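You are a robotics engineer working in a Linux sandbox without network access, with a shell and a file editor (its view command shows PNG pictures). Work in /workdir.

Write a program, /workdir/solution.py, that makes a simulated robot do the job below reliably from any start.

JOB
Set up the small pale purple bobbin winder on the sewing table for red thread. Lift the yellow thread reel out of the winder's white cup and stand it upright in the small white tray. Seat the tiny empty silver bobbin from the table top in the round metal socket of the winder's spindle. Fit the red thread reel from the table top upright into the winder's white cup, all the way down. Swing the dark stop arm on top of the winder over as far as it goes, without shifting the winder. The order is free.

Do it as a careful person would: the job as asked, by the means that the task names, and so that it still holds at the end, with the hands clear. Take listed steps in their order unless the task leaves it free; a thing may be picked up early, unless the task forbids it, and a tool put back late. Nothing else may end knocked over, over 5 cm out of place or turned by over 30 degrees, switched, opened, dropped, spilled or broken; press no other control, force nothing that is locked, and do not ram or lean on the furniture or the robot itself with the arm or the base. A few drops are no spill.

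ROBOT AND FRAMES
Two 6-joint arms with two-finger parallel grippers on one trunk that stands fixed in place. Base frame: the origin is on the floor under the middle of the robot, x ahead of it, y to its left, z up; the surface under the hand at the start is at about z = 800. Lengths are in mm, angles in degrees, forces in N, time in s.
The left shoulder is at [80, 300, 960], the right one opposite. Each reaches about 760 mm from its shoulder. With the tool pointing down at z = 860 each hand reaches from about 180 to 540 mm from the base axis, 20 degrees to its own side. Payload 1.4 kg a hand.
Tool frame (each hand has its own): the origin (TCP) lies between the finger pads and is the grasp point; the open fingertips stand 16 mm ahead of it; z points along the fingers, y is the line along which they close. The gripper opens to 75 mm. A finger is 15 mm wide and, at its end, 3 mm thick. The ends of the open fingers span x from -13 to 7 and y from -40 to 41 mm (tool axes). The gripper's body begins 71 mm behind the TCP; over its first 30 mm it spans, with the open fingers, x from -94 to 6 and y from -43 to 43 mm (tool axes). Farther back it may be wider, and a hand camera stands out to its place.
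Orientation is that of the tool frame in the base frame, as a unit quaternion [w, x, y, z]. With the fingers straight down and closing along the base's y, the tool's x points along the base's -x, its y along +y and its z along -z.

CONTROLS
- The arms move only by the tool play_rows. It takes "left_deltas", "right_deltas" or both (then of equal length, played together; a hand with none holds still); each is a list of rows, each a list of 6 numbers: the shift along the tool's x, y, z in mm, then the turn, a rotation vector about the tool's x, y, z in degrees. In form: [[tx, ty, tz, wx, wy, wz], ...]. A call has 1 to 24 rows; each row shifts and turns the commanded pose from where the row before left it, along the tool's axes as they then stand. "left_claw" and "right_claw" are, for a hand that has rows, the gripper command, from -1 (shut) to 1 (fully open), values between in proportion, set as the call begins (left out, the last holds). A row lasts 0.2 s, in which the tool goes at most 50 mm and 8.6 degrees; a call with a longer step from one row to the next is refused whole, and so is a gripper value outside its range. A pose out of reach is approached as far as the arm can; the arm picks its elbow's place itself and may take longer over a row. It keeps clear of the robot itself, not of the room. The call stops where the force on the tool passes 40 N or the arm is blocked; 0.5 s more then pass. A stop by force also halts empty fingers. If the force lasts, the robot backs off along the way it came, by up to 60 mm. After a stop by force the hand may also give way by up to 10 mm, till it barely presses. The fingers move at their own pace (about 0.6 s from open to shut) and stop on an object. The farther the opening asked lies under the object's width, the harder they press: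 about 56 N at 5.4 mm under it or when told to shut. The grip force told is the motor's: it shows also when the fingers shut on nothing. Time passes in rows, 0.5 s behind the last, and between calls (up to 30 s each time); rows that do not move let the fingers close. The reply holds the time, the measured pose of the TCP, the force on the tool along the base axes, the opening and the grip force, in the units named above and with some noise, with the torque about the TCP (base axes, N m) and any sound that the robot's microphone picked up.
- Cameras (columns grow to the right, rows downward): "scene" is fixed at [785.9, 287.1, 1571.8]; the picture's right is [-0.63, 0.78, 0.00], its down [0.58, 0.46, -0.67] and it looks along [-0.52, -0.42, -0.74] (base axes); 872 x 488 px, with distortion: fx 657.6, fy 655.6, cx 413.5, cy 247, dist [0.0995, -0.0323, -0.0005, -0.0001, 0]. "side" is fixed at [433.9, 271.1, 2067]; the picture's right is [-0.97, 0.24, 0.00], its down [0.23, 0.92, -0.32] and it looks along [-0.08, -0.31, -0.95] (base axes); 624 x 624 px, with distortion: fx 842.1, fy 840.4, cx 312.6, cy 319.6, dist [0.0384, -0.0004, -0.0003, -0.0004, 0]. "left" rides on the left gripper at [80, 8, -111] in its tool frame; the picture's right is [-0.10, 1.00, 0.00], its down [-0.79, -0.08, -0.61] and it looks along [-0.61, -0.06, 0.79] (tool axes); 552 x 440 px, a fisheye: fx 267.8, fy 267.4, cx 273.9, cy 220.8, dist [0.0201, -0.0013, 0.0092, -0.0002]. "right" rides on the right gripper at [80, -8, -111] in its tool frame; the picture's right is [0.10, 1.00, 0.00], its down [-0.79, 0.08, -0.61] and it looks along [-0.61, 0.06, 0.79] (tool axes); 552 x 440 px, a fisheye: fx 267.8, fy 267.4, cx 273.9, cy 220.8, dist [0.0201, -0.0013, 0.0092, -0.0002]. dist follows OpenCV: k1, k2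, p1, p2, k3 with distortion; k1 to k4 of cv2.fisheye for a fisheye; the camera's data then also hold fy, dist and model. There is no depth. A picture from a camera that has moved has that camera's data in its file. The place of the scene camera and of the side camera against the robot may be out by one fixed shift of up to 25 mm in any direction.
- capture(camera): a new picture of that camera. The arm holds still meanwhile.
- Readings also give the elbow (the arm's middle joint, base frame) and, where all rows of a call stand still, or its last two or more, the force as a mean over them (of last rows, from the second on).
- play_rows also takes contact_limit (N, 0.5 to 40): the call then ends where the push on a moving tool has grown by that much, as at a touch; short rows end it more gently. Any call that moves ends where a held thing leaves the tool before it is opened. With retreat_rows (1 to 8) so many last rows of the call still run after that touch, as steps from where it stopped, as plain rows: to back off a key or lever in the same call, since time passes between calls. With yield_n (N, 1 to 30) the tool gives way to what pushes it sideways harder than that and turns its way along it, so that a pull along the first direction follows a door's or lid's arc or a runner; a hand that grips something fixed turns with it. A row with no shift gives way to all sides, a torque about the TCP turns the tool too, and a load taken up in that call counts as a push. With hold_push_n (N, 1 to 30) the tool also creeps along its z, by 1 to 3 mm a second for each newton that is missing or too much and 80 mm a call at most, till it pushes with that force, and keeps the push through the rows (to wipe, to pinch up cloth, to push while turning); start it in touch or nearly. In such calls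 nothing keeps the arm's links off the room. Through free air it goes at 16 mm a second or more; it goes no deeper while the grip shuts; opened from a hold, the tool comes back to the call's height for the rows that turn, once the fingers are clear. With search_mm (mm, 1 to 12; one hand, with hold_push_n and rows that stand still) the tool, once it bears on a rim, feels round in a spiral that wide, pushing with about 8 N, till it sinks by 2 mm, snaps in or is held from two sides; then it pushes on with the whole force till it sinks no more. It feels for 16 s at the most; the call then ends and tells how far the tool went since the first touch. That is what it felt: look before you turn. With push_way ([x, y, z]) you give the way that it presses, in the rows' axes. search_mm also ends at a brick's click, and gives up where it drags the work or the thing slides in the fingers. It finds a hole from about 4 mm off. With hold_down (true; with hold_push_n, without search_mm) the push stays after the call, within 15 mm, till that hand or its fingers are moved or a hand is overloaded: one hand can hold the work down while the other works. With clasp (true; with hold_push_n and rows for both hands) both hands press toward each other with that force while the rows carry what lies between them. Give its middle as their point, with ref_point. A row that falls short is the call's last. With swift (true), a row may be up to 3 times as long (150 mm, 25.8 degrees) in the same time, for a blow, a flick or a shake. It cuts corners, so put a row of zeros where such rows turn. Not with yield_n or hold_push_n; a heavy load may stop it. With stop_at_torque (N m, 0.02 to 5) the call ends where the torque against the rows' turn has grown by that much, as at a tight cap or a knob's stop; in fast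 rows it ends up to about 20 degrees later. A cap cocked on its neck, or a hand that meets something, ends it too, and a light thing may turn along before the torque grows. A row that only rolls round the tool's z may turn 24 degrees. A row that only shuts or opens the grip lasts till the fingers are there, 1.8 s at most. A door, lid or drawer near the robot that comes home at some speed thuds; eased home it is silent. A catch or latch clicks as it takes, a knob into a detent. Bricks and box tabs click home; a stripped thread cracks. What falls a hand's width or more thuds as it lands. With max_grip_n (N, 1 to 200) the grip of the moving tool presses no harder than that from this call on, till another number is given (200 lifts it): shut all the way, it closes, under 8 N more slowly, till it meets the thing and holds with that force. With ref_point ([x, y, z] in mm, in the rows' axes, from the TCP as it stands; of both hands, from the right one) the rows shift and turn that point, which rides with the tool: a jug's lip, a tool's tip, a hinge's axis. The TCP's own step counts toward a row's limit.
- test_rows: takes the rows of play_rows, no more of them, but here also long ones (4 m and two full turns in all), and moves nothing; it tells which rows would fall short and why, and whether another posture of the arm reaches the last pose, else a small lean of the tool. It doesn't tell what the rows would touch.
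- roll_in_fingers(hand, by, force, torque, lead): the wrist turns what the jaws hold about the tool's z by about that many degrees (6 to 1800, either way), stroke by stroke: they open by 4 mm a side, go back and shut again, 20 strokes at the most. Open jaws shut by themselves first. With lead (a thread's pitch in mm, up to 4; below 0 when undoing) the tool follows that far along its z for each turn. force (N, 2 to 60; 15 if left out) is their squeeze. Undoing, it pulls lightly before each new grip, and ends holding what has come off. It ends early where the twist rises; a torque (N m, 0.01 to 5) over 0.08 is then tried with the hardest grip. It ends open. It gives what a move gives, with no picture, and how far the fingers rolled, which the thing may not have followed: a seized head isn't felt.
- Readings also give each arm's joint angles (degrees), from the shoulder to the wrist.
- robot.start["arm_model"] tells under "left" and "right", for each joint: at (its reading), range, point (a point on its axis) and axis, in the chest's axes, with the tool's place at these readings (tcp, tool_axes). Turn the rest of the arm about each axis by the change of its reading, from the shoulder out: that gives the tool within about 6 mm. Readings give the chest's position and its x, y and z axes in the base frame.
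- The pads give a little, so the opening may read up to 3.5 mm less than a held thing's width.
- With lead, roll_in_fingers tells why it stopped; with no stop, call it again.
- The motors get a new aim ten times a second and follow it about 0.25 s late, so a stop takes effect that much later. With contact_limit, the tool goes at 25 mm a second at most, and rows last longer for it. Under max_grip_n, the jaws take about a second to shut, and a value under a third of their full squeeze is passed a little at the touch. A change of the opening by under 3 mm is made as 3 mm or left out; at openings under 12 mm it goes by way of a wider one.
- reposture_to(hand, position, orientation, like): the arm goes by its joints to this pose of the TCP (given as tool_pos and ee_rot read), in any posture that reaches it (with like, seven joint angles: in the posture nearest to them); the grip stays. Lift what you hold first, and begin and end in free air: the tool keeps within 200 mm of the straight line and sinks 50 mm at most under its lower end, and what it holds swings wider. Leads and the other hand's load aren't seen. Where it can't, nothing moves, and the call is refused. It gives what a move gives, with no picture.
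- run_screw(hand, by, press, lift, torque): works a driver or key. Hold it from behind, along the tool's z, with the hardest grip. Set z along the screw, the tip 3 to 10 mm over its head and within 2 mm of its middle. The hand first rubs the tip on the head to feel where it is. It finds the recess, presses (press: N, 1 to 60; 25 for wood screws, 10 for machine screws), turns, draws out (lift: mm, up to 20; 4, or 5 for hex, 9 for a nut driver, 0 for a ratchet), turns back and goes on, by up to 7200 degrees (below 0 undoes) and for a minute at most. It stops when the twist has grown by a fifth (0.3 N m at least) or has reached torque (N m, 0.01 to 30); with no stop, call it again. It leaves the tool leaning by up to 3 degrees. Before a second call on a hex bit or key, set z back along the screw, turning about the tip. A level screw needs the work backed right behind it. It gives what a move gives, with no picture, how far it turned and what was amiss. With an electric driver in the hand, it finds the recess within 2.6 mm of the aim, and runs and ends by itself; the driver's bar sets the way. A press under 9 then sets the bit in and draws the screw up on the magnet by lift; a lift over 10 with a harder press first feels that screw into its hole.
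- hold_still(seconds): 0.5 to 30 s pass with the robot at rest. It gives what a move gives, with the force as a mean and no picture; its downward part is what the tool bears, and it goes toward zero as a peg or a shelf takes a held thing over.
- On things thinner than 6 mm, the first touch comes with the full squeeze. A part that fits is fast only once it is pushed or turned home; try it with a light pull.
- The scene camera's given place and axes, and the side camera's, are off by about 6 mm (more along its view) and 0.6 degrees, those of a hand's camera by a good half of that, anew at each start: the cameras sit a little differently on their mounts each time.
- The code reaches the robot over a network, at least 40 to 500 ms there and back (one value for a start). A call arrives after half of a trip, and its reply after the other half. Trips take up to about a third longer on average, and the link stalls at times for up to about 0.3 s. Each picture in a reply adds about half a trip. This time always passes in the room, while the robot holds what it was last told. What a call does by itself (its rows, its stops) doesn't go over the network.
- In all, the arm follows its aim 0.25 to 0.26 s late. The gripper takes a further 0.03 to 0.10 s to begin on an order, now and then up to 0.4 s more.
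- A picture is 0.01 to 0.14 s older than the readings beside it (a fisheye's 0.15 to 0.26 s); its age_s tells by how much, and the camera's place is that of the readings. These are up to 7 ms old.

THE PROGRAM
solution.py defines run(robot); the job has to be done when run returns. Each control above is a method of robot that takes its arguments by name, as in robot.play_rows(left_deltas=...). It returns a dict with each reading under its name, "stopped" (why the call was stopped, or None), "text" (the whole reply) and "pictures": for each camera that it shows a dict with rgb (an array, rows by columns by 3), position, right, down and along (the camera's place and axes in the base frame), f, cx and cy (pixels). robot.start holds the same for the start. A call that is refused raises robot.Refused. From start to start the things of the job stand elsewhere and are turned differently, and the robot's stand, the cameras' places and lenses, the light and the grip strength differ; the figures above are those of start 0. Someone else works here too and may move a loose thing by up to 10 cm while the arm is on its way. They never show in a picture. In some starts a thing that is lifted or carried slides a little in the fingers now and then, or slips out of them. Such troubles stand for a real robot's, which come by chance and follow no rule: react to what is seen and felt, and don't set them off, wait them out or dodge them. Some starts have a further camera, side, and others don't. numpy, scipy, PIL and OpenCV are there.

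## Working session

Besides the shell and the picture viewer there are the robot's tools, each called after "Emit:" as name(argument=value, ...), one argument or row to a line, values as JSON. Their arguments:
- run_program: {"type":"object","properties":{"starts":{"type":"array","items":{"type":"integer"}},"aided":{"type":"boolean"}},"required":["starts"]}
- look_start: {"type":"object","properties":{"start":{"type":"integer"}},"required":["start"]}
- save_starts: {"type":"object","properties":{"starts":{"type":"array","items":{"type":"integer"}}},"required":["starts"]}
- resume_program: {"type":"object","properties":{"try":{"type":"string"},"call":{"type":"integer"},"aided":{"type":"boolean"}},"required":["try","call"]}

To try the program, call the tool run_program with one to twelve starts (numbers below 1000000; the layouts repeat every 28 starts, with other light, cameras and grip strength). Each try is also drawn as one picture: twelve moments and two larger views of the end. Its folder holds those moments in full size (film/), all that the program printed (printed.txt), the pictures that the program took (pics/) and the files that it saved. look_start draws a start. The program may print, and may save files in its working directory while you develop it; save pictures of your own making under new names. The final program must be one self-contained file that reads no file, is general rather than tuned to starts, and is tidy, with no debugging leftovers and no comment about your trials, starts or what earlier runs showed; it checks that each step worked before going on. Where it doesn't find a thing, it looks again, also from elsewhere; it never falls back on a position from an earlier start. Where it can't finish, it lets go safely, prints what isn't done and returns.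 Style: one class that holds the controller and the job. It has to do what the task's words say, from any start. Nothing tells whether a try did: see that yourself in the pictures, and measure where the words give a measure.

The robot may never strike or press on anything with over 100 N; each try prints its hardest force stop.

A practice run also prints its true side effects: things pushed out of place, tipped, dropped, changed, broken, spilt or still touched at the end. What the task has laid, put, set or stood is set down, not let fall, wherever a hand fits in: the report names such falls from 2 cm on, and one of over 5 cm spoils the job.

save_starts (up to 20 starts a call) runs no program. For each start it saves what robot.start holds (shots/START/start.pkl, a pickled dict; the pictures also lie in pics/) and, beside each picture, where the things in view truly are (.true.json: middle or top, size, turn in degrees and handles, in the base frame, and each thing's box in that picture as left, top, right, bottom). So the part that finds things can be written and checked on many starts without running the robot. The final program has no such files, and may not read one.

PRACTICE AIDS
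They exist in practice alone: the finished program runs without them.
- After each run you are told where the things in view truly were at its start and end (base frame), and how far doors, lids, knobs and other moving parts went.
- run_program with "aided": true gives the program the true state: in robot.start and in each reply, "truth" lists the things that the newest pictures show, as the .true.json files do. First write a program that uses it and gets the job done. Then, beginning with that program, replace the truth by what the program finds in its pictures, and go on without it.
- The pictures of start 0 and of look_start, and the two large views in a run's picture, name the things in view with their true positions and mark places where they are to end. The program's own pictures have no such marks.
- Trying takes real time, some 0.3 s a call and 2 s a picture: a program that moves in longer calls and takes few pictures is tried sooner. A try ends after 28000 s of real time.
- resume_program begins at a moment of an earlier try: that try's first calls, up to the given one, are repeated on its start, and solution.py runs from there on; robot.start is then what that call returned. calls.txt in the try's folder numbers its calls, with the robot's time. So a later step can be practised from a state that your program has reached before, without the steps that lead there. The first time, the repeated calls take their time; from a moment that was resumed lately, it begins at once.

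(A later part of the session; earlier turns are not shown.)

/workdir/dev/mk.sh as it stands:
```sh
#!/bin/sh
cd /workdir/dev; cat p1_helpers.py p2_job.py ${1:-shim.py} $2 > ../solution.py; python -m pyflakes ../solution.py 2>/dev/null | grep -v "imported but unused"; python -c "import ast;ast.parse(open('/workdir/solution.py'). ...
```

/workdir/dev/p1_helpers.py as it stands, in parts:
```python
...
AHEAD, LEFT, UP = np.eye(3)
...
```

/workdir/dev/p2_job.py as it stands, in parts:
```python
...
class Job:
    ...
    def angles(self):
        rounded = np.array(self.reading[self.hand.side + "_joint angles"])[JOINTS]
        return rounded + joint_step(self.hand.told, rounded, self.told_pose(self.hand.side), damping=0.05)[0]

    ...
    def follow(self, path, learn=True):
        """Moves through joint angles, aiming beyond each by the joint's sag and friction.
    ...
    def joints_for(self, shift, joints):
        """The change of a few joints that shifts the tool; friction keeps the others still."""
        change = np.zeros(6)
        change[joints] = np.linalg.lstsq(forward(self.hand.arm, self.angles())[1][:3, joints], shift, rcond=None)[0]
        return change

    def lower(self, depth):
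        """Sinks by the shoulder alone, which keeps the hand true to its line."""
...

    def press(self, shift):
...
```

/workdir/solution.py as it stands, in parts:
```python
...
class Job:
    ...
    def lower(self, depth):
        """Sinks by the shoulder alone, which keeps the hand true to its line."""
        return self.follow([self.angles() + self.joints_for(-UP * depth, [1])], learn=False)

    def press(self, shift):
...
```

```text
truly, at the start (base frame, mm): thread reel middle [590.0, -35.0, 883.0], turned 90.0 degrees; bobbin tray top [420.0, -110.0, 803.0], turned 90.0 degrees; empty bobbin middle [421.0, 129.0, 806.0], turned 99.0 degrees; winder spindle top [590.0, -110.0, 858.0], turned -90.0 degrees; thread reel middle [419.0, -253.0, 828.0], turned -116.0 degrees; winder reel cup top [590.0, -35.0, 855.0], turned -90.0 degrees; bobbin winder stop arm middle [580.0, -153.0, 867.0], turned to 0.0 degrees (shut 0.0, open 25.0); sewing machine power switch middle [535.0, 190.0, 832.0], turned to -0.0 degrees (shut 0.0, open 24.0); bobbin winder power switch middle [520.0, -145.0, 829.0], turned to -0.0 degrees (shut 0.0, open 24.0); bobbin tray middle [420.0, -110.0, 807.0], turned 90.0 degrees; sewing machine stitch dial middle [590.0, 210.0, 940.0], turned to -60.0 degrees (shut -60.0, open 60.0); sewing machine middle [642.0, 378.0, 953.0], turned -90.0 degrees; sewing machine speed dial middle [590.0, 205.0, 1040.0], turned to -60.0 degrees (shut -60.0, open 60.0); bobbin winder spindle middle [590.0, -110.0, 858.0], turned to -0.0 degrees (shut 0.0, open 360.0); sewing machine start key middle [598.0, 480.0, 975.0], slid to -0.0 (shut 0.0, open 3.0); bobbin winder middle [580.0, -90.0, 834.0], turned -90.0 degrees
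truly, at the end (base frame, mm): thread reel middle [423.0, -108.0, 832.0], turned 92.0 degrees; bobbin tray top [421.0, -109.0, 803.0], turned 90.0 degrees; empty bobbin middle [591.0, -110.0, 864.0], turned 67.0 degrees; winder spindle top [590.0, -110.0, 858.0], turned -87.0 degrees; thread reel middle [589.0, -35.0, 883.0], turned -97.0 degrees; winder reel cup top [590.0, -35.0, 855.0], turned -90.0 degrees; bobbin winder stop arm middle [583.0, -141.0, 867.0], turned to 25.0 degrees (shut 0.0, open 25.0); sewing machine power switch middle [535.0, 190.0, 832.0], turned to -0.0 degrees (shut 0.0, open 24.0); wound bobbin middle [575.0, 350.0, 866.0], turned 90.0 degrees; sewing machine stitch dial middle [590.0, 210.0, 940.0], turned to -60.0 degrees (shut -60.0, open 60.0); sewing machine middle [642.0, 378.0, 953.0], turned -90.0 degrees; bobbin winder power switch middle [520.0, -145.0, 829.0], turned to -0.0 degrees (shut 0.0, open 24.0); bobbin tray middle [421.0, -109.0, 807.0], turned 90.0 degrees; sewing machine speed dial middle [590.0, 205.0, 1040.0], turned to -60.0 degrees (shut -60.0, open 60.0); sewing machine start key middle [598.0, 480.0, 975.0], slid to -0.0 (shut 0.0, open 3.0); sewing machine needle bar middle [638.0, 480.0, 917.0], slid to -0.0 (shut 0.0, open 18.0)
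truly, parts that move: bobbin winder stop arm turns from 0 (shut) to 25 (open) degrees: 0 at the start, 0 to 25 on the way, 25 at the end; sewing machine power switch turns from 0 (shut) to 24 (open) degrees: -0 at the start, -0 to -0 on the way, -0 at the end; bobbin winder power switch turns from 0 (shut) to 24 (open) degrees: -0 at the start, -0 to -0 on the way, -0 at the end; sewing machine stitch dial turns from -60 (shut) to 60 (open) degrees: -60 at the start, -60 to -60 on the way, -60 at the end; sewing machine speed dial turns from -60 (shut) to 60 (open) degrees: -60 at the start, -60 to -60 on the way, -60 at the end; bobbin winder spindle turns from 0 (shut) to 360 (open) degrees: -0 at the start, -0 to 2.7 on the way, 2.6 at the end; sewing machine start key slides from 0 (shut) to 3 (open) mm: -0 at the start, -0 to -0 on the way, -0 at the end; sewing machine needle bar slides from 0 (shut) to 18 (open) mm: -0 at the start, -0 to -0 on the way, -0 at the end

start 11: the program ran to its end; ended at 193 s after 184 calls; force stops 1, the hardest at 40 N; side effects: none; picture: runs/016_start11/film.png
truly, at the start (base frame, mm): thread reel middle [590.0, -35.0, 883.0], turned 90.0 degrees; bobbin tray top [420.0, -110.0, 803.0], turned 90.0 degrees; empty bobbin middle [472.0, 76.0, 806.0], turned 179.0 degrees; winder spindle top [590.0, -110.0, 858.0], turned -90.0 degrees; thread reel middle [342.0, -272.0, 828.0], turned -12.0 degrees; winder reel cup top [590.0, -35.0, 855.0], turned -90.0 degrees; bobbin winder stop arm middle [580.0, -153.0, 867.0], turned to 0.0 degrees (shut 0.0, open 25.0); sewing machine power switch middle [535.0, 190.0, 832.0], turned to -0.0 degrees (shut 0.0, open 24.0); wound bobbin middle [575.0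, 350.0, 866.0], turned 90.0 degrees; bobbin winder power switch middle [520.0, -145.0, 829.0], turned to -0.0 degrees (shut 0.0, open 24.0); bobbin tray middle [420.0, -110.0, 807.0], turned 90.0 degrees; sewing machine stitch dial middle [590.0, 210.0, 940.0], turned to -60.0 degrees (shut -60.0, open 60.0); sewing machine middle [642.0, 378.0, 953.0], turned -90.0 degrees; sewing machine speed dial middle [590.0, 205.0, 1040.0], turned to -60.0 degrees (shut -60.0, open 60.0); bobbin winder spindle middle [590.0, -110.0, 858.0], turned to -0.0 degrees (shut 0.0, open 360.0); bobbin winder middle [580.0, -90.0, 834.0], turned -90.0 degrees
truly, at the end (base frame, mm): thread reel middle [425.0, -107.0, 832.0], turned 92.0 degrees; bobbin tray top [420.0, -110.0, 803.0], turned 90.0 degrees; empty bobbin middle [590.0, -110.0, 864.0], turned 158.0 degrees; winder spindle top [590.0, -110.0, 858.0], turned -112.0 degrees; thread reel middle [590.0, -34.0, 883.0], turned 12.0 degrees; winder reel cup top [590.0, -35.0, 855.0], turned -90.0 degrees; bobbin winder stop arm middle [583.0, -141.0, 867.0], turned to 25.0 degrees (shut 0.0, open 25.0); sewing machine power switch middle [535.0, 190.0, 832.0], turned to -0.0 degrees (shut 0.0, open 24.0); wound bobbin middle [575.0, 350.0, 866.0], turned 90.0 degrees; sewing machine stitch dial middle [590.0, 210.0, 940.0], turned to -60.0 degrees (shut -60.0, open 60.0); sewing machine middle [642.0, 378.0, 953.0], turned -90.0 degrees; bobbin winder power switch middle [520.0, -145.0, 829.0], turned to -0.0 degrees (shut 0.0, open 24.0); bobbin tray middle [420.0, -110.0, 807.0], turned 90.0 degrees; sewing machine speed dial middle [590.0, 205.0, 1040.0], turned to -60.0 degrees (shut -60.0, open 60.0); sewing machine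 start key middle [598.0, 480.0, 975.0], slid to -0.0 (shut 0.0, open 3.0); sewing machine needle bar middle [638.0, 480.0, 917.0], slid to -0.0 (shut 0.0, open 18.0)
truly, parts that move: bobbin winder stop arm turns from 0 (shut) to 25 (open) degrees: 0 at the start, 0 to 25 on the way, 25 at the end; sewing machine power switch turns from 0 (shut) to 24 (open) degrees: -0 at the start, -0 to -0 on the way, -0 at the end; bobbin winder power switch turns from 0 (shut) to 24 (open) degrees: -0 at the start, -0 to -0 on the way, -0 at the end; sewing machine stitch dial turns from -60 (shut) to 60 (open) degrees: -60 at the start, -60 to -60 on the way, -60 at the end; sewing machine speed dial turns from -60 (shut) to 60 (open) degrees: -60 at the start, -60 to -60 on the way, -60 at the end; bobbin winder spindle turns from 0 (shut) to 360 (open) degrees: -0 at the start, -23.6 to -0 on the way, -21.7 at the end; sewing machine start key slides from 0 (shut) to 3 (open) mm: -0 at the start, -0 to -0 on the way, -0 at the end; sewing machine needle bar slides from 0 (shut) to 18 (open) mm: -0 at the start, -0 to -0 on the way, -0 at the end
[126 v29 t133] STOPPED stopped in row 2 (right hand): the force on the tool passed its limit at 40 N (the readings are from after the stop); the commanded pose is now the measured one

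start 12: the program ran to its end; ended at 175 s after 170 calls; force stops 0; side effects: none; picture: runs/016_start12/film.png
truly, at the start (base frame, mm): thread reel middle [540.0, -35.0, 883.0], turned 90.0 degrees; bobbin tray top [370.0, -110.0, 803.0], turned 90.0 degrees; empty bobbin middle [344.0, 24.0, 806.0], turned -87.0 degrees; winder spindle top [540.0, -110.0, 858.0], turned -90.0 degrees; thread reel middle [548.0, -214.0, 828.0], turned 170.0 degrees; winder reel cup top [540.0, -35.0, 855.0], turned -90.0 degrees; bobbin winder stop arm middle [530.0, -153.0, 867.0], turned to 0.0 degrees (shut 0.0, open 25.0); wound bobbin middle [525.0, 350.0, 866.0], turned 90.0 degrees; sewing machine power switch middle [485.0, 190.0, 832.0], turned to -0.0 degrees (shut 0.0, open 24.0); sewing machine stitch dial middle [540.0, 210.0, 940.0], turned to -60.0 degrees (shut -60.0, open 60.0); bobbin winder power switch middle [470.0, -145.0, 829.0], turned to -0.0 degrees (shut 0.0, open 24.0); sewing machine middle [592.0, 378.0, 953.0], turned -90.0 degrees; bobbin tray middle [370.0, -110.0, 807.0], turned 90.0 degrees; sewing machine speed dial middle [540.0, 205.0, 1040.0], turned to -60.0 degrees (shut -60.0, open 60.0); bobbin winder spindle middle [540.0, -110.0, 858.0], turned to -0.0 degrees (shut 0.0, open 360.0); sewing machine start key middle [548.0, 480.0, 975.0], slid to -0.0 (shut 0.0, open 3.0)
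truly, at the end (base frame, mm): thread reel middle [371.0, -107.0, 832.0], turned 92.0 degrees; bobbin tray top [370.0, -110.0, 803.0], turned 90.0 degrees; empty bobbin middle [541.0, -110.0, 864.0], turned -116.0 degrees; winder spindle top [540.0, -110.0, 858.0], turned -96.0 degrees; thread reel middle [540.0, -35.0, 883.0], turned 139.0 degrees; winder reel cup top [540.0, -35.0, 855.0], turned -90.0 degrees; bobbin winder stop arm middle [533.0, -141.0, 867.0], turned to 25.0 degrees (shut 0.0, open 25.0); wound bobbin middle [525.0, 350.0, 866.0], turned 90.0 degrees; sewing machine power switch middle [485.0, 190.0, 832.0], turned to -0.0 degrees (shut 0.0, open 24.0); sewing machine stitch dial middle [540.0, 210.0, 940.0], turned to -60.0 degrees (shut -60.0, open 60.0); sewing machine middle [592.0, 378.0, 953.0], turned -90.0 degrees; sewing machine speed dial middle [540.0, 205.0, 1040.0], turned to -60.0 degrees (shut -60.0, open 60.0); bobbin winder power switch middle [470.0, -145.0, 829.0], turned to -0.0 degrees (shut 0.0, open 24.0); sewing machine start key middle [548.0, 480.0, 975.0], slid to -0.0 (shut 0.0, open 3.0); bobbin tray middle [370.0, -110.0, 807.0], turned 90.0 degrees; sewing machine needle bar middle [588.0, 480.0, 917.0], slid to -0.0 (shut 0.0, open 18.0)
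truly, parts that move: bobbin winder stop arm turns from 0 (shut) to 25 (open) degrees: 0 at the start, 0 to 25 on the way, 25 at the end; sewing machine power switch turns from 0 (shut) to 24 (open) degrees: -0 at the start, -0 to -0 on the way, -0 at the end; sewing machine stitch dial turns from -60 (shut) to 60 (open) degrees: -60 at the start, -60 to -60 on the way, -60 at the end; bobbin winder power switch turns from 0 (shut) to 24 (open) degrees: -0 at the start, -0 to -0 on the way, -0 at the end; sewing machine speed dial turns from -60 (shut) to 60 (open) degrees: -60 at the start, -60 to -60 on the way, -60 at the end; bobbin winder spindle turns from 0 (shut) to 360 (open) degrees: -0 at the start, -6.4 to -0 on the way, -6.4 at the end; sewing machine start key slides from 0 (shut) to 3 (open) mm: -0 at the start, -0 to -0 on the way, -0 at the end; sewing machine needle bar slides from 0 (shut) to 18 (open) mm: -0 at the start, -0 to -0 on the way, -0 at the end

start 13: the program ran to its end; ended at 201 s after 159 calls; force stops 0; side effects: none; picture: runs/016_start13/film.png
truly, at the start (base frame, mm): thread reel middle [540.0, -35.0, 883.0], turned 90.0 degrees; bobbin tray top [370.0, -110.0, 803.0], turned 90.0 degrees; empty bobbin middle [363.0, 90.0, 806.0], turned 175.0 degrees; winder spindle top [540.0, -110.0, 858.0], turned -90.0 degrees; thread reel middle [424.0, -243.0, 828.0], turned -159.0 degrees; winder reel cup top [540.0, -35.0, 855.0], turned -90.0 degrees; bobbin winder stop arm middle [530.0, -153.0, 867.0], turned to 0.0 degrees (shut 0.0, open 25.0); wound bobbin middle [525.0, 350.0, 866.0], turned 90.0 degrees; sewing machine power switch middle [485.0, 190.0, 832.0], turned to -0.0 degrees (shut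 0.0, open 24.0); sewing machine stitch dial middle [540.0, 210.0, 940.0], turned to -60.0 degrees (shut -60.0, open 60.0); bobbin winder power switch middle [470.0, -145.0, 829.0], turned to -0.0 degrees (shut 0.0, open 24.0); sewing machine middle [592.0, 378.0, 953.0], turned -90.0 degrees; bobbin tray middle [370.0, -110.0, 807.0], turned 90.0 degrees; sewing machine speed dial middle [540.0, 205.0, 1040.0], turned to -60.0 degrees (shut -60.0, open 60.0); bobbin winder spindle middle [540.0, -110.0, 858.0], turned to -0.0 degrees (shut 0.0, open 360.0); sewing machine start key middle [548.0, 480.0, 975.0], slid to -0.0 (shut 0.0, open 3.0)
truly, at the end (base frame, mm): thread reel middle [375.0, -107.0, 832.0], turned 93.0 degrees; bobbin tray top [371.0, -109.0, 803.0], turned 90.0 degrees; empty bobbin middle [541.0, -110.0, 864.0], turned 144.0 degrees; winder spindle top [540.0, -110.0, 858.0], turned -93.0 degrees; thread reel middle [538.0, -36.0, 883.0], turned -139.0 degrees; winder reel cup top [540.0, -35.0, 855.0], turned -90.0 degrees; bobbin winder stop arm middle [533.0, -141.0, 867.0], turned to 25.0 degrees (shut 0.0, open 25.0); wound bobbin middle [525.0, 350.0, 866.0], turned 90.0 degrees; sewing machine power switch middle [485.0, 190.0, 832.0], turned to -0.0 degrees (shut 0.0, open 24.0); sewing machine stitch dial middle [540.0, 210.0, 940.0], turned to -60.0 degrees (shut -60.0, open 60.0); sewing machine middle [592.0, 378.0, 953.0], turned -90.0 degrees; sewing machine speed dial middle [540.0, 205.0, 1040.0], turned to -60.0 degrees (shut -60.0, open 60.0); bobbin winder power switch middle [470.0, -145.0, 829.0], turned to -0.0 degrees (shut 0.0, open 24.0); sewing machine start key middle [548.0, 480.0, 975.0], slid to -0.0 (shut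 0.0, open 3.0); bobbin tray middle [371.0, -109.0, 807.0], turned 90.0 degrees; sewing machine needle bar middle [588.0, 480.0, 917.0], slid to -0.0 (shut 0.0, open 18.0)
truly, parts that move: bobbin winder stop arm turns from 0 (shut) to 25 (open) degrees: 0 at the start, 0 to 25 on the way, 25 at the end; sewing machine power switch turns from 0 (shut) to 24 (open) degrees: -0 at the start, -0 to -0 on the way, -0 at the end; sewing machine stitch dial turns from -60 (shut) to 60 (open) degrees: -60 at the start, -60 to -60 on the way, -60 at the end; bobbin winder power switch turns from 0 (shut) to 24 (open) degrees: -0 at the start, -0 to -0 on the way, -0 at the end; sewing machine speed dial turns from -60 (shut) to 60 (open) degrees: -60 at the start, -60 to -60 on the way, -60 at the end; bobbin winder spindle turns from 0 (shut) to 360 (open) degrees: -0 at the start, -3 to -0 on the way, -3 at the end; sewing machine start key slides from 0 (shut) to 3 (open) mm: -0 at the start, -0 to -0 on the way, -0 at the end; sewing machine needle bar slides from 0 (shut) to 18 (open) mm: -0 at the start, -0 to -0 on the way, -0 at the end

start 14: the program ran to its end; ended at 232 s after 194 calls; force stops 0; side effects: none; picture: runs/016_start14/film.png
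truly, at the start (base frame, mm): thread reel middle [540.0, -35.0, 883.0], turned 90.0 degrees; bobbin tray top [370.0, -110.0, 803.0], turned 90.0 degrees; empty bobbin middle [336.0, 26.0, 806.0], turned -132.0 degrees; winder spindle top [540.0, -110.0, 858.0], turned -90.0 degrees; thread reel middle [310.0, -249.0, 828.0], turned 136.0 degrees; winder reel cup top [540.0, -35.0, 855.0], turned -90.0 degrees; bobbin winder stop arm middle [530.0, -153.0, 867.0], turned to 0.0 degrees (shut 0.0, open 25.0); wound bobbin middle [525.0, 350.0, 866.0], turned 90.0 degrees; sewing machine power switch middle [485.0, 190.0, 832.0], turned to -0.0 degrees (shut 0.0, open 24.0); bobbin winder power switch middle [470.0, -145.0, 829.0], turned to -0.0 degrees (shut 0.0, open 24.0); sewing machine stitch dial middle [540.0, 210.0, 940.0], turned to -60.0 degrees (shut -60.0, open 60.0); bobbin tray middle [370.0, -110.0, 807.0], turned 90.0 degrees; sewing machine middle [592.0, 378.0, 953.0], turned -90.0 degrees; sewing machine speed dial middle [540.0, 205.0, 1040.0], turned to -60.0 degrees (shut -60.0, open 60.0); bobbin winder spindle middle [540.0, -110.0, 858.0], turned to -0.0 degrees (shut 0.0, open 360.0); sewing machine start key middle [548.0, 480.0, 975.0], slid to -0.0 (shut 0.0, open 3.0)
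truly, at the end (base frame, mm): thread reel middle [372.0, -108.0, 832.0], turned 92.0 degrees; bobbin tray top [371.0, -109.0, 803.0], turned 90.0 degrees; empty bobbin middle [541.0, -110.0, 864.0], turned -158.0 degrees; winder spindle top [540.0, -110.0, 858.0], turned -90.0 degrees; thread reel middle [538.0, -35.0, 883.0], turned 155.0 degrees; winder reel cup top [540.0, -35.0, 855.0], turned -90.0 degrees; bobbin winder stop arm middle [533.0, -141.0, 867.0], turned to 25.0 degrees (shut 0.0, open 25.0); wound bobbin middle [525.0, 350.0, 866.0], turned 90.0 degrees; sewing machine power switch middle [485.0, 190.0, 832.0], turned to -0.0 degrees (shut 0.0, open 24.0); sewing machine stitch dial middle [540.0, 210.0, 940.0], turned to -60.0 degrees (shut -60.0, open 60.0); sewing machine middle [592.0, 378.0, 953.0], turned -90.0 degrees; sewing machine speed dial middle [540.0, 205.0, 1040.0], turned to -60.0 degrees (shut -60.0, open 60.0); bobbin winder power switch middle [470.0, -145.0, 829.0], turned to -0.0 degrees (shut 0.0, open 24.0); sewing machine start key middle [548.0, 480.0, 975.0], slid to -0.0 (shut 0.0, open 3.0); bobbin tray middle [371.0, -109.0, 807.0], turned 90.0 degrees; sewing machine needle bar middle [588.0, 480.0, 917.0], slid to -0.0 (shut 0.0, open 18.0)
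truly, parts that move: bobbin winder stop arm turns from 0 (shut) to 25 (open) degrees: 0 at the start, 0 to 25 on the way, 25 at the end; sewing machine power switch turns from 0 (shut) to 24 (open) degrees: -0 at the start, -0 to -0 on the way, -0 at the end; bobbin winder power switch turns from 0 (shut) to 24 (open) degrees: -0 at the start, -0 to -0 on the way, -0 at the end; sewing machine stitch dial turns from -60 (shut) to 60 (open) degrees: -60 at the start, -60 to -60 on the way, -60 at the end; sewing machine speed dial turns from -60 (shut) to 60 (open) degrees: -60 at the start, -60 to -60 on the way, -60 at the end; bobbin winder spindle turns from 0 (shut) to 360 (open) degrees: -0 at the start, -0 to 0.9 on the way, 0.5 at the end; sewing machine start key slides from 0 (shut) to 3 (open) mm: -0 at the start, -0 to -0 on the way, -0 at the end; sewing machine needle bar slides from 0 (shut) to 18 (open) mm: -0 at the start, -0 to -0 on the way, -0 at the end
[23 v6 t31] < pick bobbin False
[26 v7 t36] < inspect bobbin False

start 15: the program ran to its end; ended at 195 s after 185 calls; force stops 0; side effects: none; picture: runs/016_start15/film.png
truly, at the start (base frame, mm): thread reel middle [590.0, -35.0, 883.0], turned 90.0 degrees; bobbin tray top [420.0, -110.0, 803.0], turned 90.0 degrees; empty bobbin middle [391.0, 82.0, 806.0], turned -6.0 degrees; winder spindle top [590.0, -110.0, 858.0], turned -90.0 degrees; thread reel middle [345.0, -279.0, 828.0], turned -111.0 degrees; winder reel cup top [590.0, -35.0, 855.0], turned -90.0 degrees; bobbin winder stop arm middle [580.0, -153.0, 867.0], turned to 0.0 degrees (shut 0.0, open 25.0); sewing machine power switch middle [535.0, 190.0, 832.0], turned to -0.0 degrees (shut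 0.0, open 24.0); wound bobbin middle [575.0, 350.0, 866.0], turned 90.0 degrees; bobbin winder power switch middle [520.0, -145.0, 829.0], turned to -0.0 degrees (shut 0.0, open 24.0); bobbin tray middle [420.0, -110.0, 807.0], turned 90.0 degrees; sewing machine stitch dial middle [590.0, 210.0, 940.0], turned to -60.0 degrees (shut -60.0, open 60.0); sewing machine middle [642.0, 378.0, 953.0], turned -90.0 degrees; sewing machine speed dial middle [590.0, 205.0, 1040.0], turned to -60.0 degrees (shut -60.0, open 60.0); bobbin winder spindle middle [590.0, -110.0, 858.0], turned to -0.0 degrees (shut 0.0, open 360.0); sewing machine start key middle [598.0, 480.0, 975.0], slid to -0.0 (shut 0.0, open 3.0)
truly, at the end (base frame, mm): thread reel middle [426.0, -106.0, 832.0], turned 91.0 degrees; bobbin tray top [421.0, -110.0, 803.0], turned 90.0 degrees; empty bobbin middle [591.0, -110.0, 864.0], turned -18.0 degrees; winder spindle top [590.0, -110.0, 858.0], turned -88.0 degrees; thread reel middle [588.0, -35.0, 883.0], turned -88.0 degrees; winder reel cup top [590.0, -35.0, 855.0], turned -90.0 degrees; bobbin winder stop arm middle [583.0, -141.0, 867.0], turned to 25.0 degrees (shut 0.0, open 25.0); sewing machine power switch middle [535.0, 190.0, 832.0], turned to -0.0 degrees (shut 0.0, open 24.0); wound bobbin middle [575.0, 350.0, 866.0], turned 90.0 degrees; sewing machine stitch dial middle [590.0, 210.0, 940.0], turned to -60.0 degrees (shut -60.0, open 60.0); sewing machine middle [642.0, 378.0, 953.0], turned -90.0 degrees; sewing machine speed dial middle [590.0, 205.0, 1040.0], turned to -60.0 degrees (shut -60.0, open 60.0); bobbin tray middle [421.0, -110.0, 807.0], turned 90.0 degrees; bobbin winder power switch middle [520.0, -145.0, 829.0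], turned to -0.0 degrees (shut 0.0, open 24.0); sewing machine start key middle [598.0, 480.0, 975.0], slid to -0.0 (shut 0.0, open 3.0); sewing machine needle bar middle [638.0, 480.0, 917.0], slid to -0.0 (shut 0.0, open 18.0)
truly, parts that move: bobbin winder stop arm turns from 0 (shut) to 25 (open) degrees: 0 at the start, 0 to 25 on the way, 25 at the end; sewing machine power switch turns from 0 (shut) to 24 (open) degrees: -0 at the start, -0 to -0 on the way, -0 at the end; bobbin winder power switch turns from 0 (shut) to 24 (open) degrees: -0 at the start, -0 to -0 on the way, -0 at the end; sewing machine stitch dial turns from -60 (shut) to 60 (open) degrees: -60 at the start, -60 to -60 on the way, -60 at the end; sewing machine speed dial turns from -60 (shut) to 60 (open) degrees: -60 at the start, -60 to -60 on the way, -60 at the end; bobbin winder spindle turns from 0 (shut) to 360 (open) degrees: -0 at the start, -0 to 1.9 on the way, 1.9 at the end; sewing machine start key slides from 0 (shut) to 3 (open) mm: -0 at the start, -0 to -0 on the way, -0 at the end; sewing machine needle bar slides from 0 (shut) to 18 (open) mm: -0 at the start, -0 to -0 on the way, -0 at the end
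[21 v6 t26] < pick bobbin False
[24 v7 t30] < inspect bobbin False

start 16: the program ran to its end; ended at 177 s after 177 calls; force stops 0; side effects: none; picture: runs/016_start16/film.png
truly, at the start (base frame, mm): thread reel middle [590.0, -35.0, 883.0], turned 90.0 degrees; bobbin tray top [420.0, -110.0, 803.0], turned 90.0 degrees; empty bobbin middle [503.0, 152.0, 806.0], turned 62.0 degrees; winder spindle top [590.0, -110.0, 858.0], turned -90.0 degrees; thread reel middle [539.0, -334.0, 828.0], turned 112.0 degrees; winder reel cup top [590.0, -35.0, 855.0], turned -90.0 degrees; bobbin winder stop arm middle [580.0, -153.0, 867.0], turned to 0.0 degrees (shut 0.0, open 25.0); sewing machine power switch middle [535.0, 190.0, 832.0], turned to -0.0 degrees (shut 0.0, open 24.0); wound bobbin middle [575.0, 350.0, 866.0], turned 90.0 degrees; bobbin winder power switch middle [520.0, -145.0, 829.0], turned to -0.0 degrees (shut 0.0, open 24.0); bobbin tray middle [420.0, -110.0, 807.0], turned 90.0 degrees; sewing machine stitch dial middle [590.0, 210.0, 940.0], turned to -60.0 degrees (shut -60.0, open 60.0); sewing machine middle [642.0, 378.0, 953.0], turned -90.0 degrees; sewing machine speed dial middle [590.0, 205.0, 1040.0], turned to -60.0 degrees (shut -60.0, open 60.0); bobbin winder spindle middle [590.0, -110.0, 858.0], turned to -0.0 degrees (shut 0.0, open 360.0); sewing machine start key middle [598.0, 480.0, 975.0], slid to -0.0 (shut 0.0, open 3.0)
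truly, at the end (base frame, mm): thread reel middle [421.0, -111.0, 832.0], turned 91.0 degrees; bobbin tray top [420.0, -110.0, 803.0], turned 90.0 degrees; empty bobbin middle [591.0, -110.0, 864.0], turned 40.0 degrees; winder spindle top [590.0, -110.0, 858.0], turned -73.0 degrees; thread reel middle [590.0, -35.0, 883.0], turned 141.0 degrees; winder reel cup top [590.0, -35.0, 855.0], turned -90.0 degrees; bobbin winder stop arm middle [583.0, -141.0, 867.0], turned to 25.0 degrees (shut 0.0, open 25.0); sewing machine power switch middle [535.0, 190.0, 832.0], turned to -0.0 degrees (shut 0.0, open 24.0); wound bobbin middle [575.0, 350.0, 866.0], turned 90.0 degrees; sewing machine stitch dial middle [590.0, 210.0, 940.0], turned to -60.0 degrees (shut -60.0, open 60.0); sewing machine middle [642.0, 378.0, 953.0], turned -90.0 degrees; sewing machine speed dial middle [590.0, 205.0, 1040.0], turned to -60.0 degrees (shut -60.0, open 60.0); bobbin tray middle [420.0, -110.0, 807.0], turned 90.0 degrees; bobbin winder power switch middle [520.0, -145.0, 829.0], turned to -0.0 degrees (shut 0.0, open 24.0); sewing machine start key middle [598.0, 480.0, 975.0], slid to -0.0 (shut 0.0, open 3.0); sewing machine needle bar middle [638.0, 480.0, 917.0], slid to -0.0 (shut 0.0, open 18.0)
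truly, parts that move: bobbin winder stop arm turns from 0 (shut) to 25 (open) degrees: 0 at the start, 0 to 25 on the way, 25 at the end; sewing machine power switch turns from 0 (shut) to 24 (open) degrees: -0 at the start, -0 to -0 on the way, -0 at the end; bobbin winder power switch turns from 0 (shut) to 24 (open) degrees: -0 at the start, -0 to -0 on the way, -0 at the end; sewing machine stitch dial turns from -60 (shut) to 60 (open) degrees: -60 at the start, -60 to -60 on the way, -60 at the end; sewing machine speed dial turns from -60 (shut) to 60 (open) degrees: -60 at the start, -60 to -60 on the way, -60 at the end; bobbin winder spindle turns from 0 (shut) to 360 (open) degrees: -0 at the start, -0 to 17.3 on the way, 17.3 at the end; sewing machine start key slides from 0 (shut) to 3 (open) mm: -0 at the start, -0 to -0 on the way, -0 at the end; sewing machine needle bar slides from 0 (shut) to 18 (open) mm: -0 at the start, -0 to -0 on the way, -0 at the end

start 17: the program ran to its end; ended at 199 s after 171 calls; force stops 0; side effects: none; picture: runs/016_start17/film.png
truly, at the start (base frame, mm): thread reel middle [540.0, -35.0, 883.0], turned 90.0 degrees; bobbin tray top [370.0, -110.0, 803.0], turned 90.0 degrees; empty bobbin middle [401.0, 93.0, 806.0], turned -76.0 degrees; winder spindle top [540.0, -110.0, 858.0], turned -90.0 degrees; thread reel middle [535.0, -330.0, 828.0], turned -121.0 degrees; winder reel cup top [540.0, -35.0, 855.0], turned -90.0 degrees; bobbin winder stop arm middle [530.0, -153.0, 867.0], turned to 0.0 degrees (shut 0.0, open 25.0); wound bobbin middle [525.0, 350.0, 866.0], turned 90.0 degrees; sewing machine power switch middle [485.0, 190.0, 832.0], turned to -0.0 degrees (shut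 0.0, open 24.0); sewing machine stitch dial middle [540.0, 210.0, 940.0], turned to -60.0 degrees (shut -60.0, open 60.0); bobbin winder power switch middle [470.0, -145.0, 829.0], turned to -0.0 degrees (shut 0.0, open 24.0); sewing machine middle [592.0, 378.0, 953.0], turned -90.0 degrees; bobbin tray middle [370.0, -110.0, 807.0], turned 90.0 degrees; sewing machine speed dial middle [540.0, 205.0, 1040.0], turned to -60.0 degrees (shut -60.0, open 60.0); bobbin winder spindle middle [540.0, -110.0, 858.0], turned to -0.0 degrees (shut 0.0, open 360.0); sewing machine start key middle [548.0, 480.0, 975.0], slid to -0.0 (shut 0.0, open 3.0)
truly, at the end (base frame, mm): thread reel middle [374.0, -108.0, 832.0], turned 93.0 degrees; bobbin tray top [372.0, -109.0, 803.0], turned 90.0 degrees; empty bobbin middle [540.0, -109.0, 864.0], turned -103.0 degrees; winder spindle top [540.0, -110.0, 858.0], turned -104.0 degrees; thread reel middle [538.0, -36.0, 883.0], turned -89.0 degrees; winder reel cup top [540.0, -35.0, 855.0], turned -90.0 degrees; bobbin winder stop arm middle [533.0, -141.0, 867.0], turned to 25.0 degrees (shut 0.0, open 25.0); wound bobbin middle [525.0, 350.0, 866.0], turned 90.0 degrees; sewing machine power switch middle [485.0, 190.0, 832.0], turned to -0.0 degrees (shut 0.0, open 24.0); sewing machine stitch dial middle [540.0, 210.0, 940.0], turned to -60.0 degrees (shut -60.0, open 60.0); sewing machine middle [592.0, 378.0, 953.0], turned -90.0 degrees; sewing machine speed dial middle [540.0, 205.0, 1040.0], turned to -60.0 degrees (shut -60.0, open 60.0); bobbin winder power switch middle [470.0, -145.0, 829.0], turned to -0.0 degrees (shut 0.0, open 24.0); sewing machine start key middle [548.0, 480.0, 975.0], slid to -0.0 (shut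 0.0, open 3.0); bobbin tray middle [372.0, -109.0, 807.0], turned 90.0 degrees; sewing machine needle bar middle [588.0, 480.0, 917.0], slid to -0.0 (shut 0.0, open 18.0)
truly, parts that move: bobbin winder stop arm turns from 0 (shut) to 25 (open) degrees: 0 at the start, 0 to 25 on the way, 25 at the end; sewing machine power switch turns from 0 (shut) to 24 (open) degrees: -0 at the start, -0 to -0 on the way, -0 at the end; sewing machine stitch dial turns from -60 (shut) to 60 (open) degrees: -60 at the start, -60 to -60 on the way, -60 at the end; bobbin winder power switch turns from 0 (shut) to 24 (open) degrees: -0 at the start, -0 to -0 on the way, -0 at the end; sewing machine speed dial turns from -60 (shut) to 60 (open) degrees: -60 at the start, -60 to -60 on the way, -60 at the end; bobbin winder spindle turns from 0 (shut) to 360 (open) degrees: -0 at the start, -13.6 to -0 on the way, -13.6 at the end; sewing machine start key slides from 0 (shut) to 3 (open) mm: -0 at the start, -0 to -0 on the way, -0 at the end; sewing machine needle bar slides from 0 (shut) to 18 (open) mm: -0 at the start, -0 to -0 on the way, -0 at the end

start 18: the program ran to its end; ended at 185 s after 180 calls; force stops 0; side effects: none; picture: runs/016_start18/film.png
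truly, at the start (base frame, mm): thread reel middle [590.0, -35.0, 883.0], turned 90.0 degrees; bobbin tray top [420.0, -110.0, 803.0], turned 90.0 degrees; empty bobbin middle [427.0, 166.0, 806.0], turned 42.0 degrees; winder spindle top [590.0, -110.0, 858.0], turned -90.0 degrees; thread reel middle [457.0, -339.0, 828.0], turned -114.0 degrees; winder reel cup top [590.0, -35.0, 855.0], turned -90.0 degrees; bobbin winder stop arm middle [580.0, -153.0, 867.0], turned to 0.0 degrees (shut 0.0, open 25.0); sewing machine power switch middle [535.0, 190.0, 832.0], turned to -0.0 degrees (shut 0.0, open 24.0); wound bobbin middle [575.0, 350.0, 866.0], turned 90.0 degrees; bobbin winder power switch middle [520.0, -145.0, 829.0], turned to -0.0 degrees (shut 0.0, open 24.0); bobbin tray middle [420.0, -110.0, 807.0], turned 90.0 degrees; sewing machine stitch dial middle [590.0, 210.0, 940.0], turned to -60.0 degrees (shut -60.0, open 60.0); sewing machine middle [642.0, 378.0, 953.0], turned -90.0 degrees; sewing machine speed dial middle [590.0, 205.0, 1040.0], turned to -60.0 degrees (shut -60.0, open 60.0); bobbin winder spindle middle [590.0, -110.0, 858.0], turned to -0.0 degrees (shut 0.0, open 360.0); bobbin winder middle [580.0, -90.0, 834.0], turned -90.0 degrees
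truly, at the end (base frame, mm): thread reel middle [426.0, -107.0, 832.0], turned 91.0 degrees; bobbin tray top [421.0, -109.0, 803.0], turned 90.0 degrees; empty bobbin middle [589.0, -111.0, 864.0], turned 11.0 degrees; winder spindle top [590.0, -110.0, 858.0], turned -87.0 degrees; thread reel middle [588.0, -36.0, 883.0], turned -82.0 degrees; winder reel cup top [590.0, -35.0, 855.0], turned -90.0 degrees; bobbin winder stop arm middle [583.0, -141.0, 867.0], turned to 25.0 degrees (shut 0.0, open 25.0); sewing machine power switch middle [535.0, 190.0, 832.0], turned to -0.0 degrees (shut 0.0, open 24.0); wound bobbin middle [575.0, 350.0, 866.0], turned 90.0 degrees; sewing machine stitch dial middle [590.0, 210.0, 940.0], turned to -60.0 degrees (shut -60.0, open 60.0); sewing machine middle [642.0, 378.0, 953.0], turned -90.0 degrees; sewing machine speed dial middle [590.0, 205.0, 1040.0], turned to -60.0 degrees (shut -60.0, open 60.0); bobbin tray middle [421.0, -109.0, 807.0], turned 90.0 degrees; bobbin winder power switch middle [520.0, -145.0, 829.0], turned to -0.0 degrees (shut 0.0, open 24.0); sewing machine start key middle [598.0, 480.0, 975.0], slid to -0.0 (shut 0.0, open 3.0); sewing machine needle bar middle [638.0, 480.0, 917.0], slid to -0.0 (shut 0.0, open 18.0)
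truly, parts that move: bobbin winder stop arm turns from 0 (shut) to 25 (open) degrees: 0 at the start, 0 to 25 on the way, 25 at the end; sewing machine power switch turns from 0 (shut) to 24 (open) degrees: -0 at the start, -0 to -0 on the way, -0 at the end; bobbin winder power switch turns from 0 (shut) to 24 (open) degrees: -0 at the start, -0 to -0 on the way, -0 at the end; sewing machine stitch dial turns from -60 (shut) to 60 (open) degrees: -60 at the start, -60 to -60 on the way, -60 at the end; sewing machine speed dial turns from -60 (shut) to 60 (open) degrees: -60 at the start, -60 to -60 on the way, -60 at the end; bobbin winder spindle turns from 0 (shut) to 360 (open) degrees: -0 at the start, -0 to 2.7 on the way, 2.7 at the end; sewing machine start key slides from 0 (shut) to 3 (open) mm: -0 at the start, -0 to -0 on the way, -0 at the end; sewing machine needle bar slides from 0 (shut) to 18 (open) mm: -0 at the start, -0 to -0 on the way, -0 at the end
```

```bash
cd /workdir/dev
grep -E "^\[(12[0-9]|13[0-9]|14[0-2]) " ../runs/016_start11/say.txt | sed -E 's/ +/ /g' | cut -c1-170; grep -E "^ *(12[1-9]|130)\b" ../runs/016_start11/calls.txt | cut -c1-200; echo; for s in 14 15; do grep -E "bobbin|cal" ../runs/016_start$s/say.txt | head -16 | sed -E 's/ +/ /g' | cut -c1-140; echo; done
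```

```text
[125 v29 t133] track winder True [567.5 -85.7 801.1] [-0.2 -0.3 -0.5] (0.87, 100) me [ 1.6 1.1 20.4]
[126 v29 t133] STOPPED stopped in row 2 (right hand): the force on the tool passed its limit at 40 N (the readings are from after the stop); the commanded pose is now the
[128 v30 t136] track winder True [568.2 -87.6 801.7] [ 0.7 -1.9 0.6] (0.78, 96) me [0. 0.4 0.4]
[128 v30 t136] > release
[131 v30 t140] < release None
[131 v30 t140] < put red True
[131 v30 t140] > inspect red
[134 v31 t142] track winder True [569.2 -88.1 801.4] [ 1. -0.4 -0.3] (0.78, 92) 
[134 v31 t142] track red True [580.7 -33.4 855.4] [ 0.3 0.4 -1.5] (0.79, 38) 
[134 v31 t142] < inspect red True
[134 v31 t142] > swing_lever
[138 v32 t148] track winder True [570.2 -92.2 800.9] [ 1.1 -4.1 -0.5] (0.84, 182) 
[138 v32 t148] lever 0.19 [-27.6 -78.6 103.5] [1.4, -0.2, 2.7] 
121 130.7 s play_rows
122 131.6 s play_rows
123 132.6 s play_rows
124 133.4 s play_rows
125 133.4 s capture
126 134.7 s play_rows
127 135.5 s play_rows
128 135.6 s capture
129 136.6 s play_rows
130 138.2 s play_rows

[17 v5 t20] spot bobbin True [347.2 14.9 800. ]
[17 v5 t20] spot bobbin False 
[17 v5 t20] spot bobbin True [348.3 23. 800.1]
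[17 v5 t20] cal True [-0. -0.2 0.1 -2.2 1.7 -2.4] -442.0
[17 v5 t20] plan bobbin right [38. 48.3 20.5]
[17 v5 t20] > pick bobbin 48.26 38
[23 v6 t31] track bobbin False [348.3 23. 800.1] [0. 0. 0.] (0.15, 9) lean 0 
[23 v6 t31] < pick bobbin False
[23 v6 t31] > inspect bobbin
[26 v7 t36] track bobbin False [ 552.8 -116.9 859.4] [0. 0. 0.] (0.58, 21) lean 0 
[26 v7 t36] < inspect bobbin False
[26 v7 t36] > find bobbin
[28 v8 t37] spot bobbin False 
[31 v9 t41] spot bobbin True [426.2 -5.6 800. ]
[31 v9 t41] < find bobbin True
[31 v9 t41] plan bobbin right [38. 38.8 20.4]

[17 v5 t18] spot bobbin True [396.2 78.4 800. ]
[17 v5 t18] spot bobbin True [399.7 83.3 800.3]
[17 v5 t18] cal True [ 0. -0. -0. -1.2 0.2 0.2] -436.0
[17 v5 t18] plan bobbin right [38. 48.5 19.5]
[17 v5 t18] > pick bobbin 48.45 38
[21 v6 t26] track bobbin False [399.7 83.3 800.3] [0. 0. 0.] (0.26, 16) lean 0 
[21 v6 t26] < pick bobbin False
[21 v6 t26] > inspect bobbin
[24 v7 t30] track bobbin False [ 598.5 -109.9 859.5] [0. 0. 0.] (0.47, 17) lean 0 
[24 v7 t30] < inspect bobbin False
[24 v7 t30] > find bobbin
[26 v8 t31] spot bobbin False 
[29 v9 t36] spot bobbin True [368.3 34.3 800. ]
[29 v9 t36] < find bobbin True
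[29 v9 t36] plan bobbin right [38. 47.3 19.4]
[29 v9 t36] > pick bobbin 47.32 38
```

```bash
cd /workdir/dev; for d in ../runs/016_start*; do echo -n "$(basename $d): "; grep " held " $d/say.txt | sed -E 's/.* held ([a-z]+) w ([0-9.]+) (\[[^]]*\]) \(([0-9.]+), ([0-9]+)\).*/\1 \3 \4/; s/ +/ /g; s/\[ /[/' | tr '\n' '|' | sed 's/bobbin/b/g; s/yellow/y/g; s/red/r/g'; echo; done; grep -h SOUND ../runs/01[456]*/say.txt | head
```

```text
016_start10: b [0. -0.2 -0. ] 0.82|b [-0.3 0. -1.6] 0.73|y [0.8 0.8 -1.3] 0.74|y [0. 0.1 -0.6] 0.52|r [-0.5 0.4 -0.3] 0.82|r [-0.4 0.3 -0.4] 0.76|
016_start11: b [0.1 0.6 -0.5] 0.69|b [-0.6 -0.3 -2. ] 0.73|y [1.4 0.9 -0.8] 0.56|y [0.3 -0.4 0.3] 0.52|r [-0.5 0.1 -0. ] 0.92|r [-0.5 0.4 -0.2] 0.66|
016_start12: b [-0.3 1.7 0.1] 0.81|b [0.5 -0.2 -0.5] 0.79|y [0.8 1. -1.6] 0.74|y [1. -0.9 0.6] 0.64|r [0.4 -0.3 -0. ] 0.84|r [-0. 0.3 -0.7] 0.73|
016_start13: b [-0.5 0.3 -0.7] 0.82|b [-0.8 -0.1 -2.4] 0.92|y [0.8 1.4 -1.5] 0.59|y [0. 0. 0.] 0.39|r [0. 0.4 -0.2] 0.84|r [-0.1 0.3 -0.6] 0.64|
016_start14: b [-0.1 0.7 -0.3] 0.83|b [0.1 0.1 -1.1] 0.76|y [1. 1.4 -2.2] 0.76|y [0.3 -0.2 -0. ] 0.6|r [-0.3 -0.2 0.1] 0.86|r [-0.3 0.4 -0.6] 0.73|
016_start15: b [0.4 0.1 0.1] 0.79|b [0.8 0.1 -0.3] 0.77|y [1. 1.4 -2.1] 0.75|y [0.3 -0.2 -0.3] 0.53|r [0.1 0.1 -0.4] 0.82|r [-0.2 0.2 -0.3] 0.73|
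016_start16: b [0.3 -0.2 -0.6] 0.85|b [-0. -0.1 0.2] 0.94|y [0.7 0.4 -0.8] 0.76|y [0. -0. -0.] 0.49|r [0.7 0.1 -0.5] 0.79|r [-0.3 0.4 -0.5] 0.77|
016_start17: b [-0. -0.2 -0.1] 0.83|b [-0.5 0.1 -1.2] 0.8|y [1.6 0.8 -1.7] 0.71|y [0. -0. -0.] 0.42|r [0.2 0.2 -0.2] 0.71|r [-0.3 0.4 -0.5] 0.59|
016_start18: b [0.1 0.3 -0.1] 0.92|b [0.4 -0.1 0.2] 0.78|y [0.8 1.5 -2.2] 0.73|y [-0.2 0.5 -1.3] 0.57|r [0.7 0.3 -0.5] 0.78|r [-0. 0. -0.1] 0.64|
016_start6: b [-0.3 0.3 -2. ] 0.71|b [0.2 -0.2 -1.5] 0.84|y [1.1 1.4 -1.7] 0.71|y [-0.2 0.5 -1.2] 0.56|r [0.4 -0.3 -0.3] 0.86|r [-0.2 0.3 -0.5] 0.7|
016_start7: b [0.5 0.1 -0.5] 0.92|b [-0.1 -0. -0.6] 0.8|y [0.8 1.3 -2.1] 0.76|y [-0. 0.2 -0.5] 0.61|r [-0.2 0.4 -0.2] 0.61|r [-0.5 0.4 -0.5] 0.75|
016_start9: b [0.2 0.1 -2.4] 0.86|b [-0.5 0.8 0.2] 0.77|y [0.5 1.3 -1.9] 0.73|y [0.8 -0.9 0.8] 0.53|r [-0.4 0.6 -0. ] 0.78|r [-0.4 0.3 -0.3] 0.71|
```

```bash
cd /workdir/dev; python - <<'E'
s=open('p2_job.py').read()
s=s.replace('''        return self.follow([self.angles() + self.joints_for(-UP * depth, [1])], learn=False)
''','''        shares = np.linspace(0, 1, int(depth / 6) + 2)[1:, None]
        return self.follow(self.angles() + shares * self.joints_for(-UP * depth, [1]), learn=False)
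''')
open('p2_job.py','w').write(s)
E
./mk.sh
```

```text
(no output)
```

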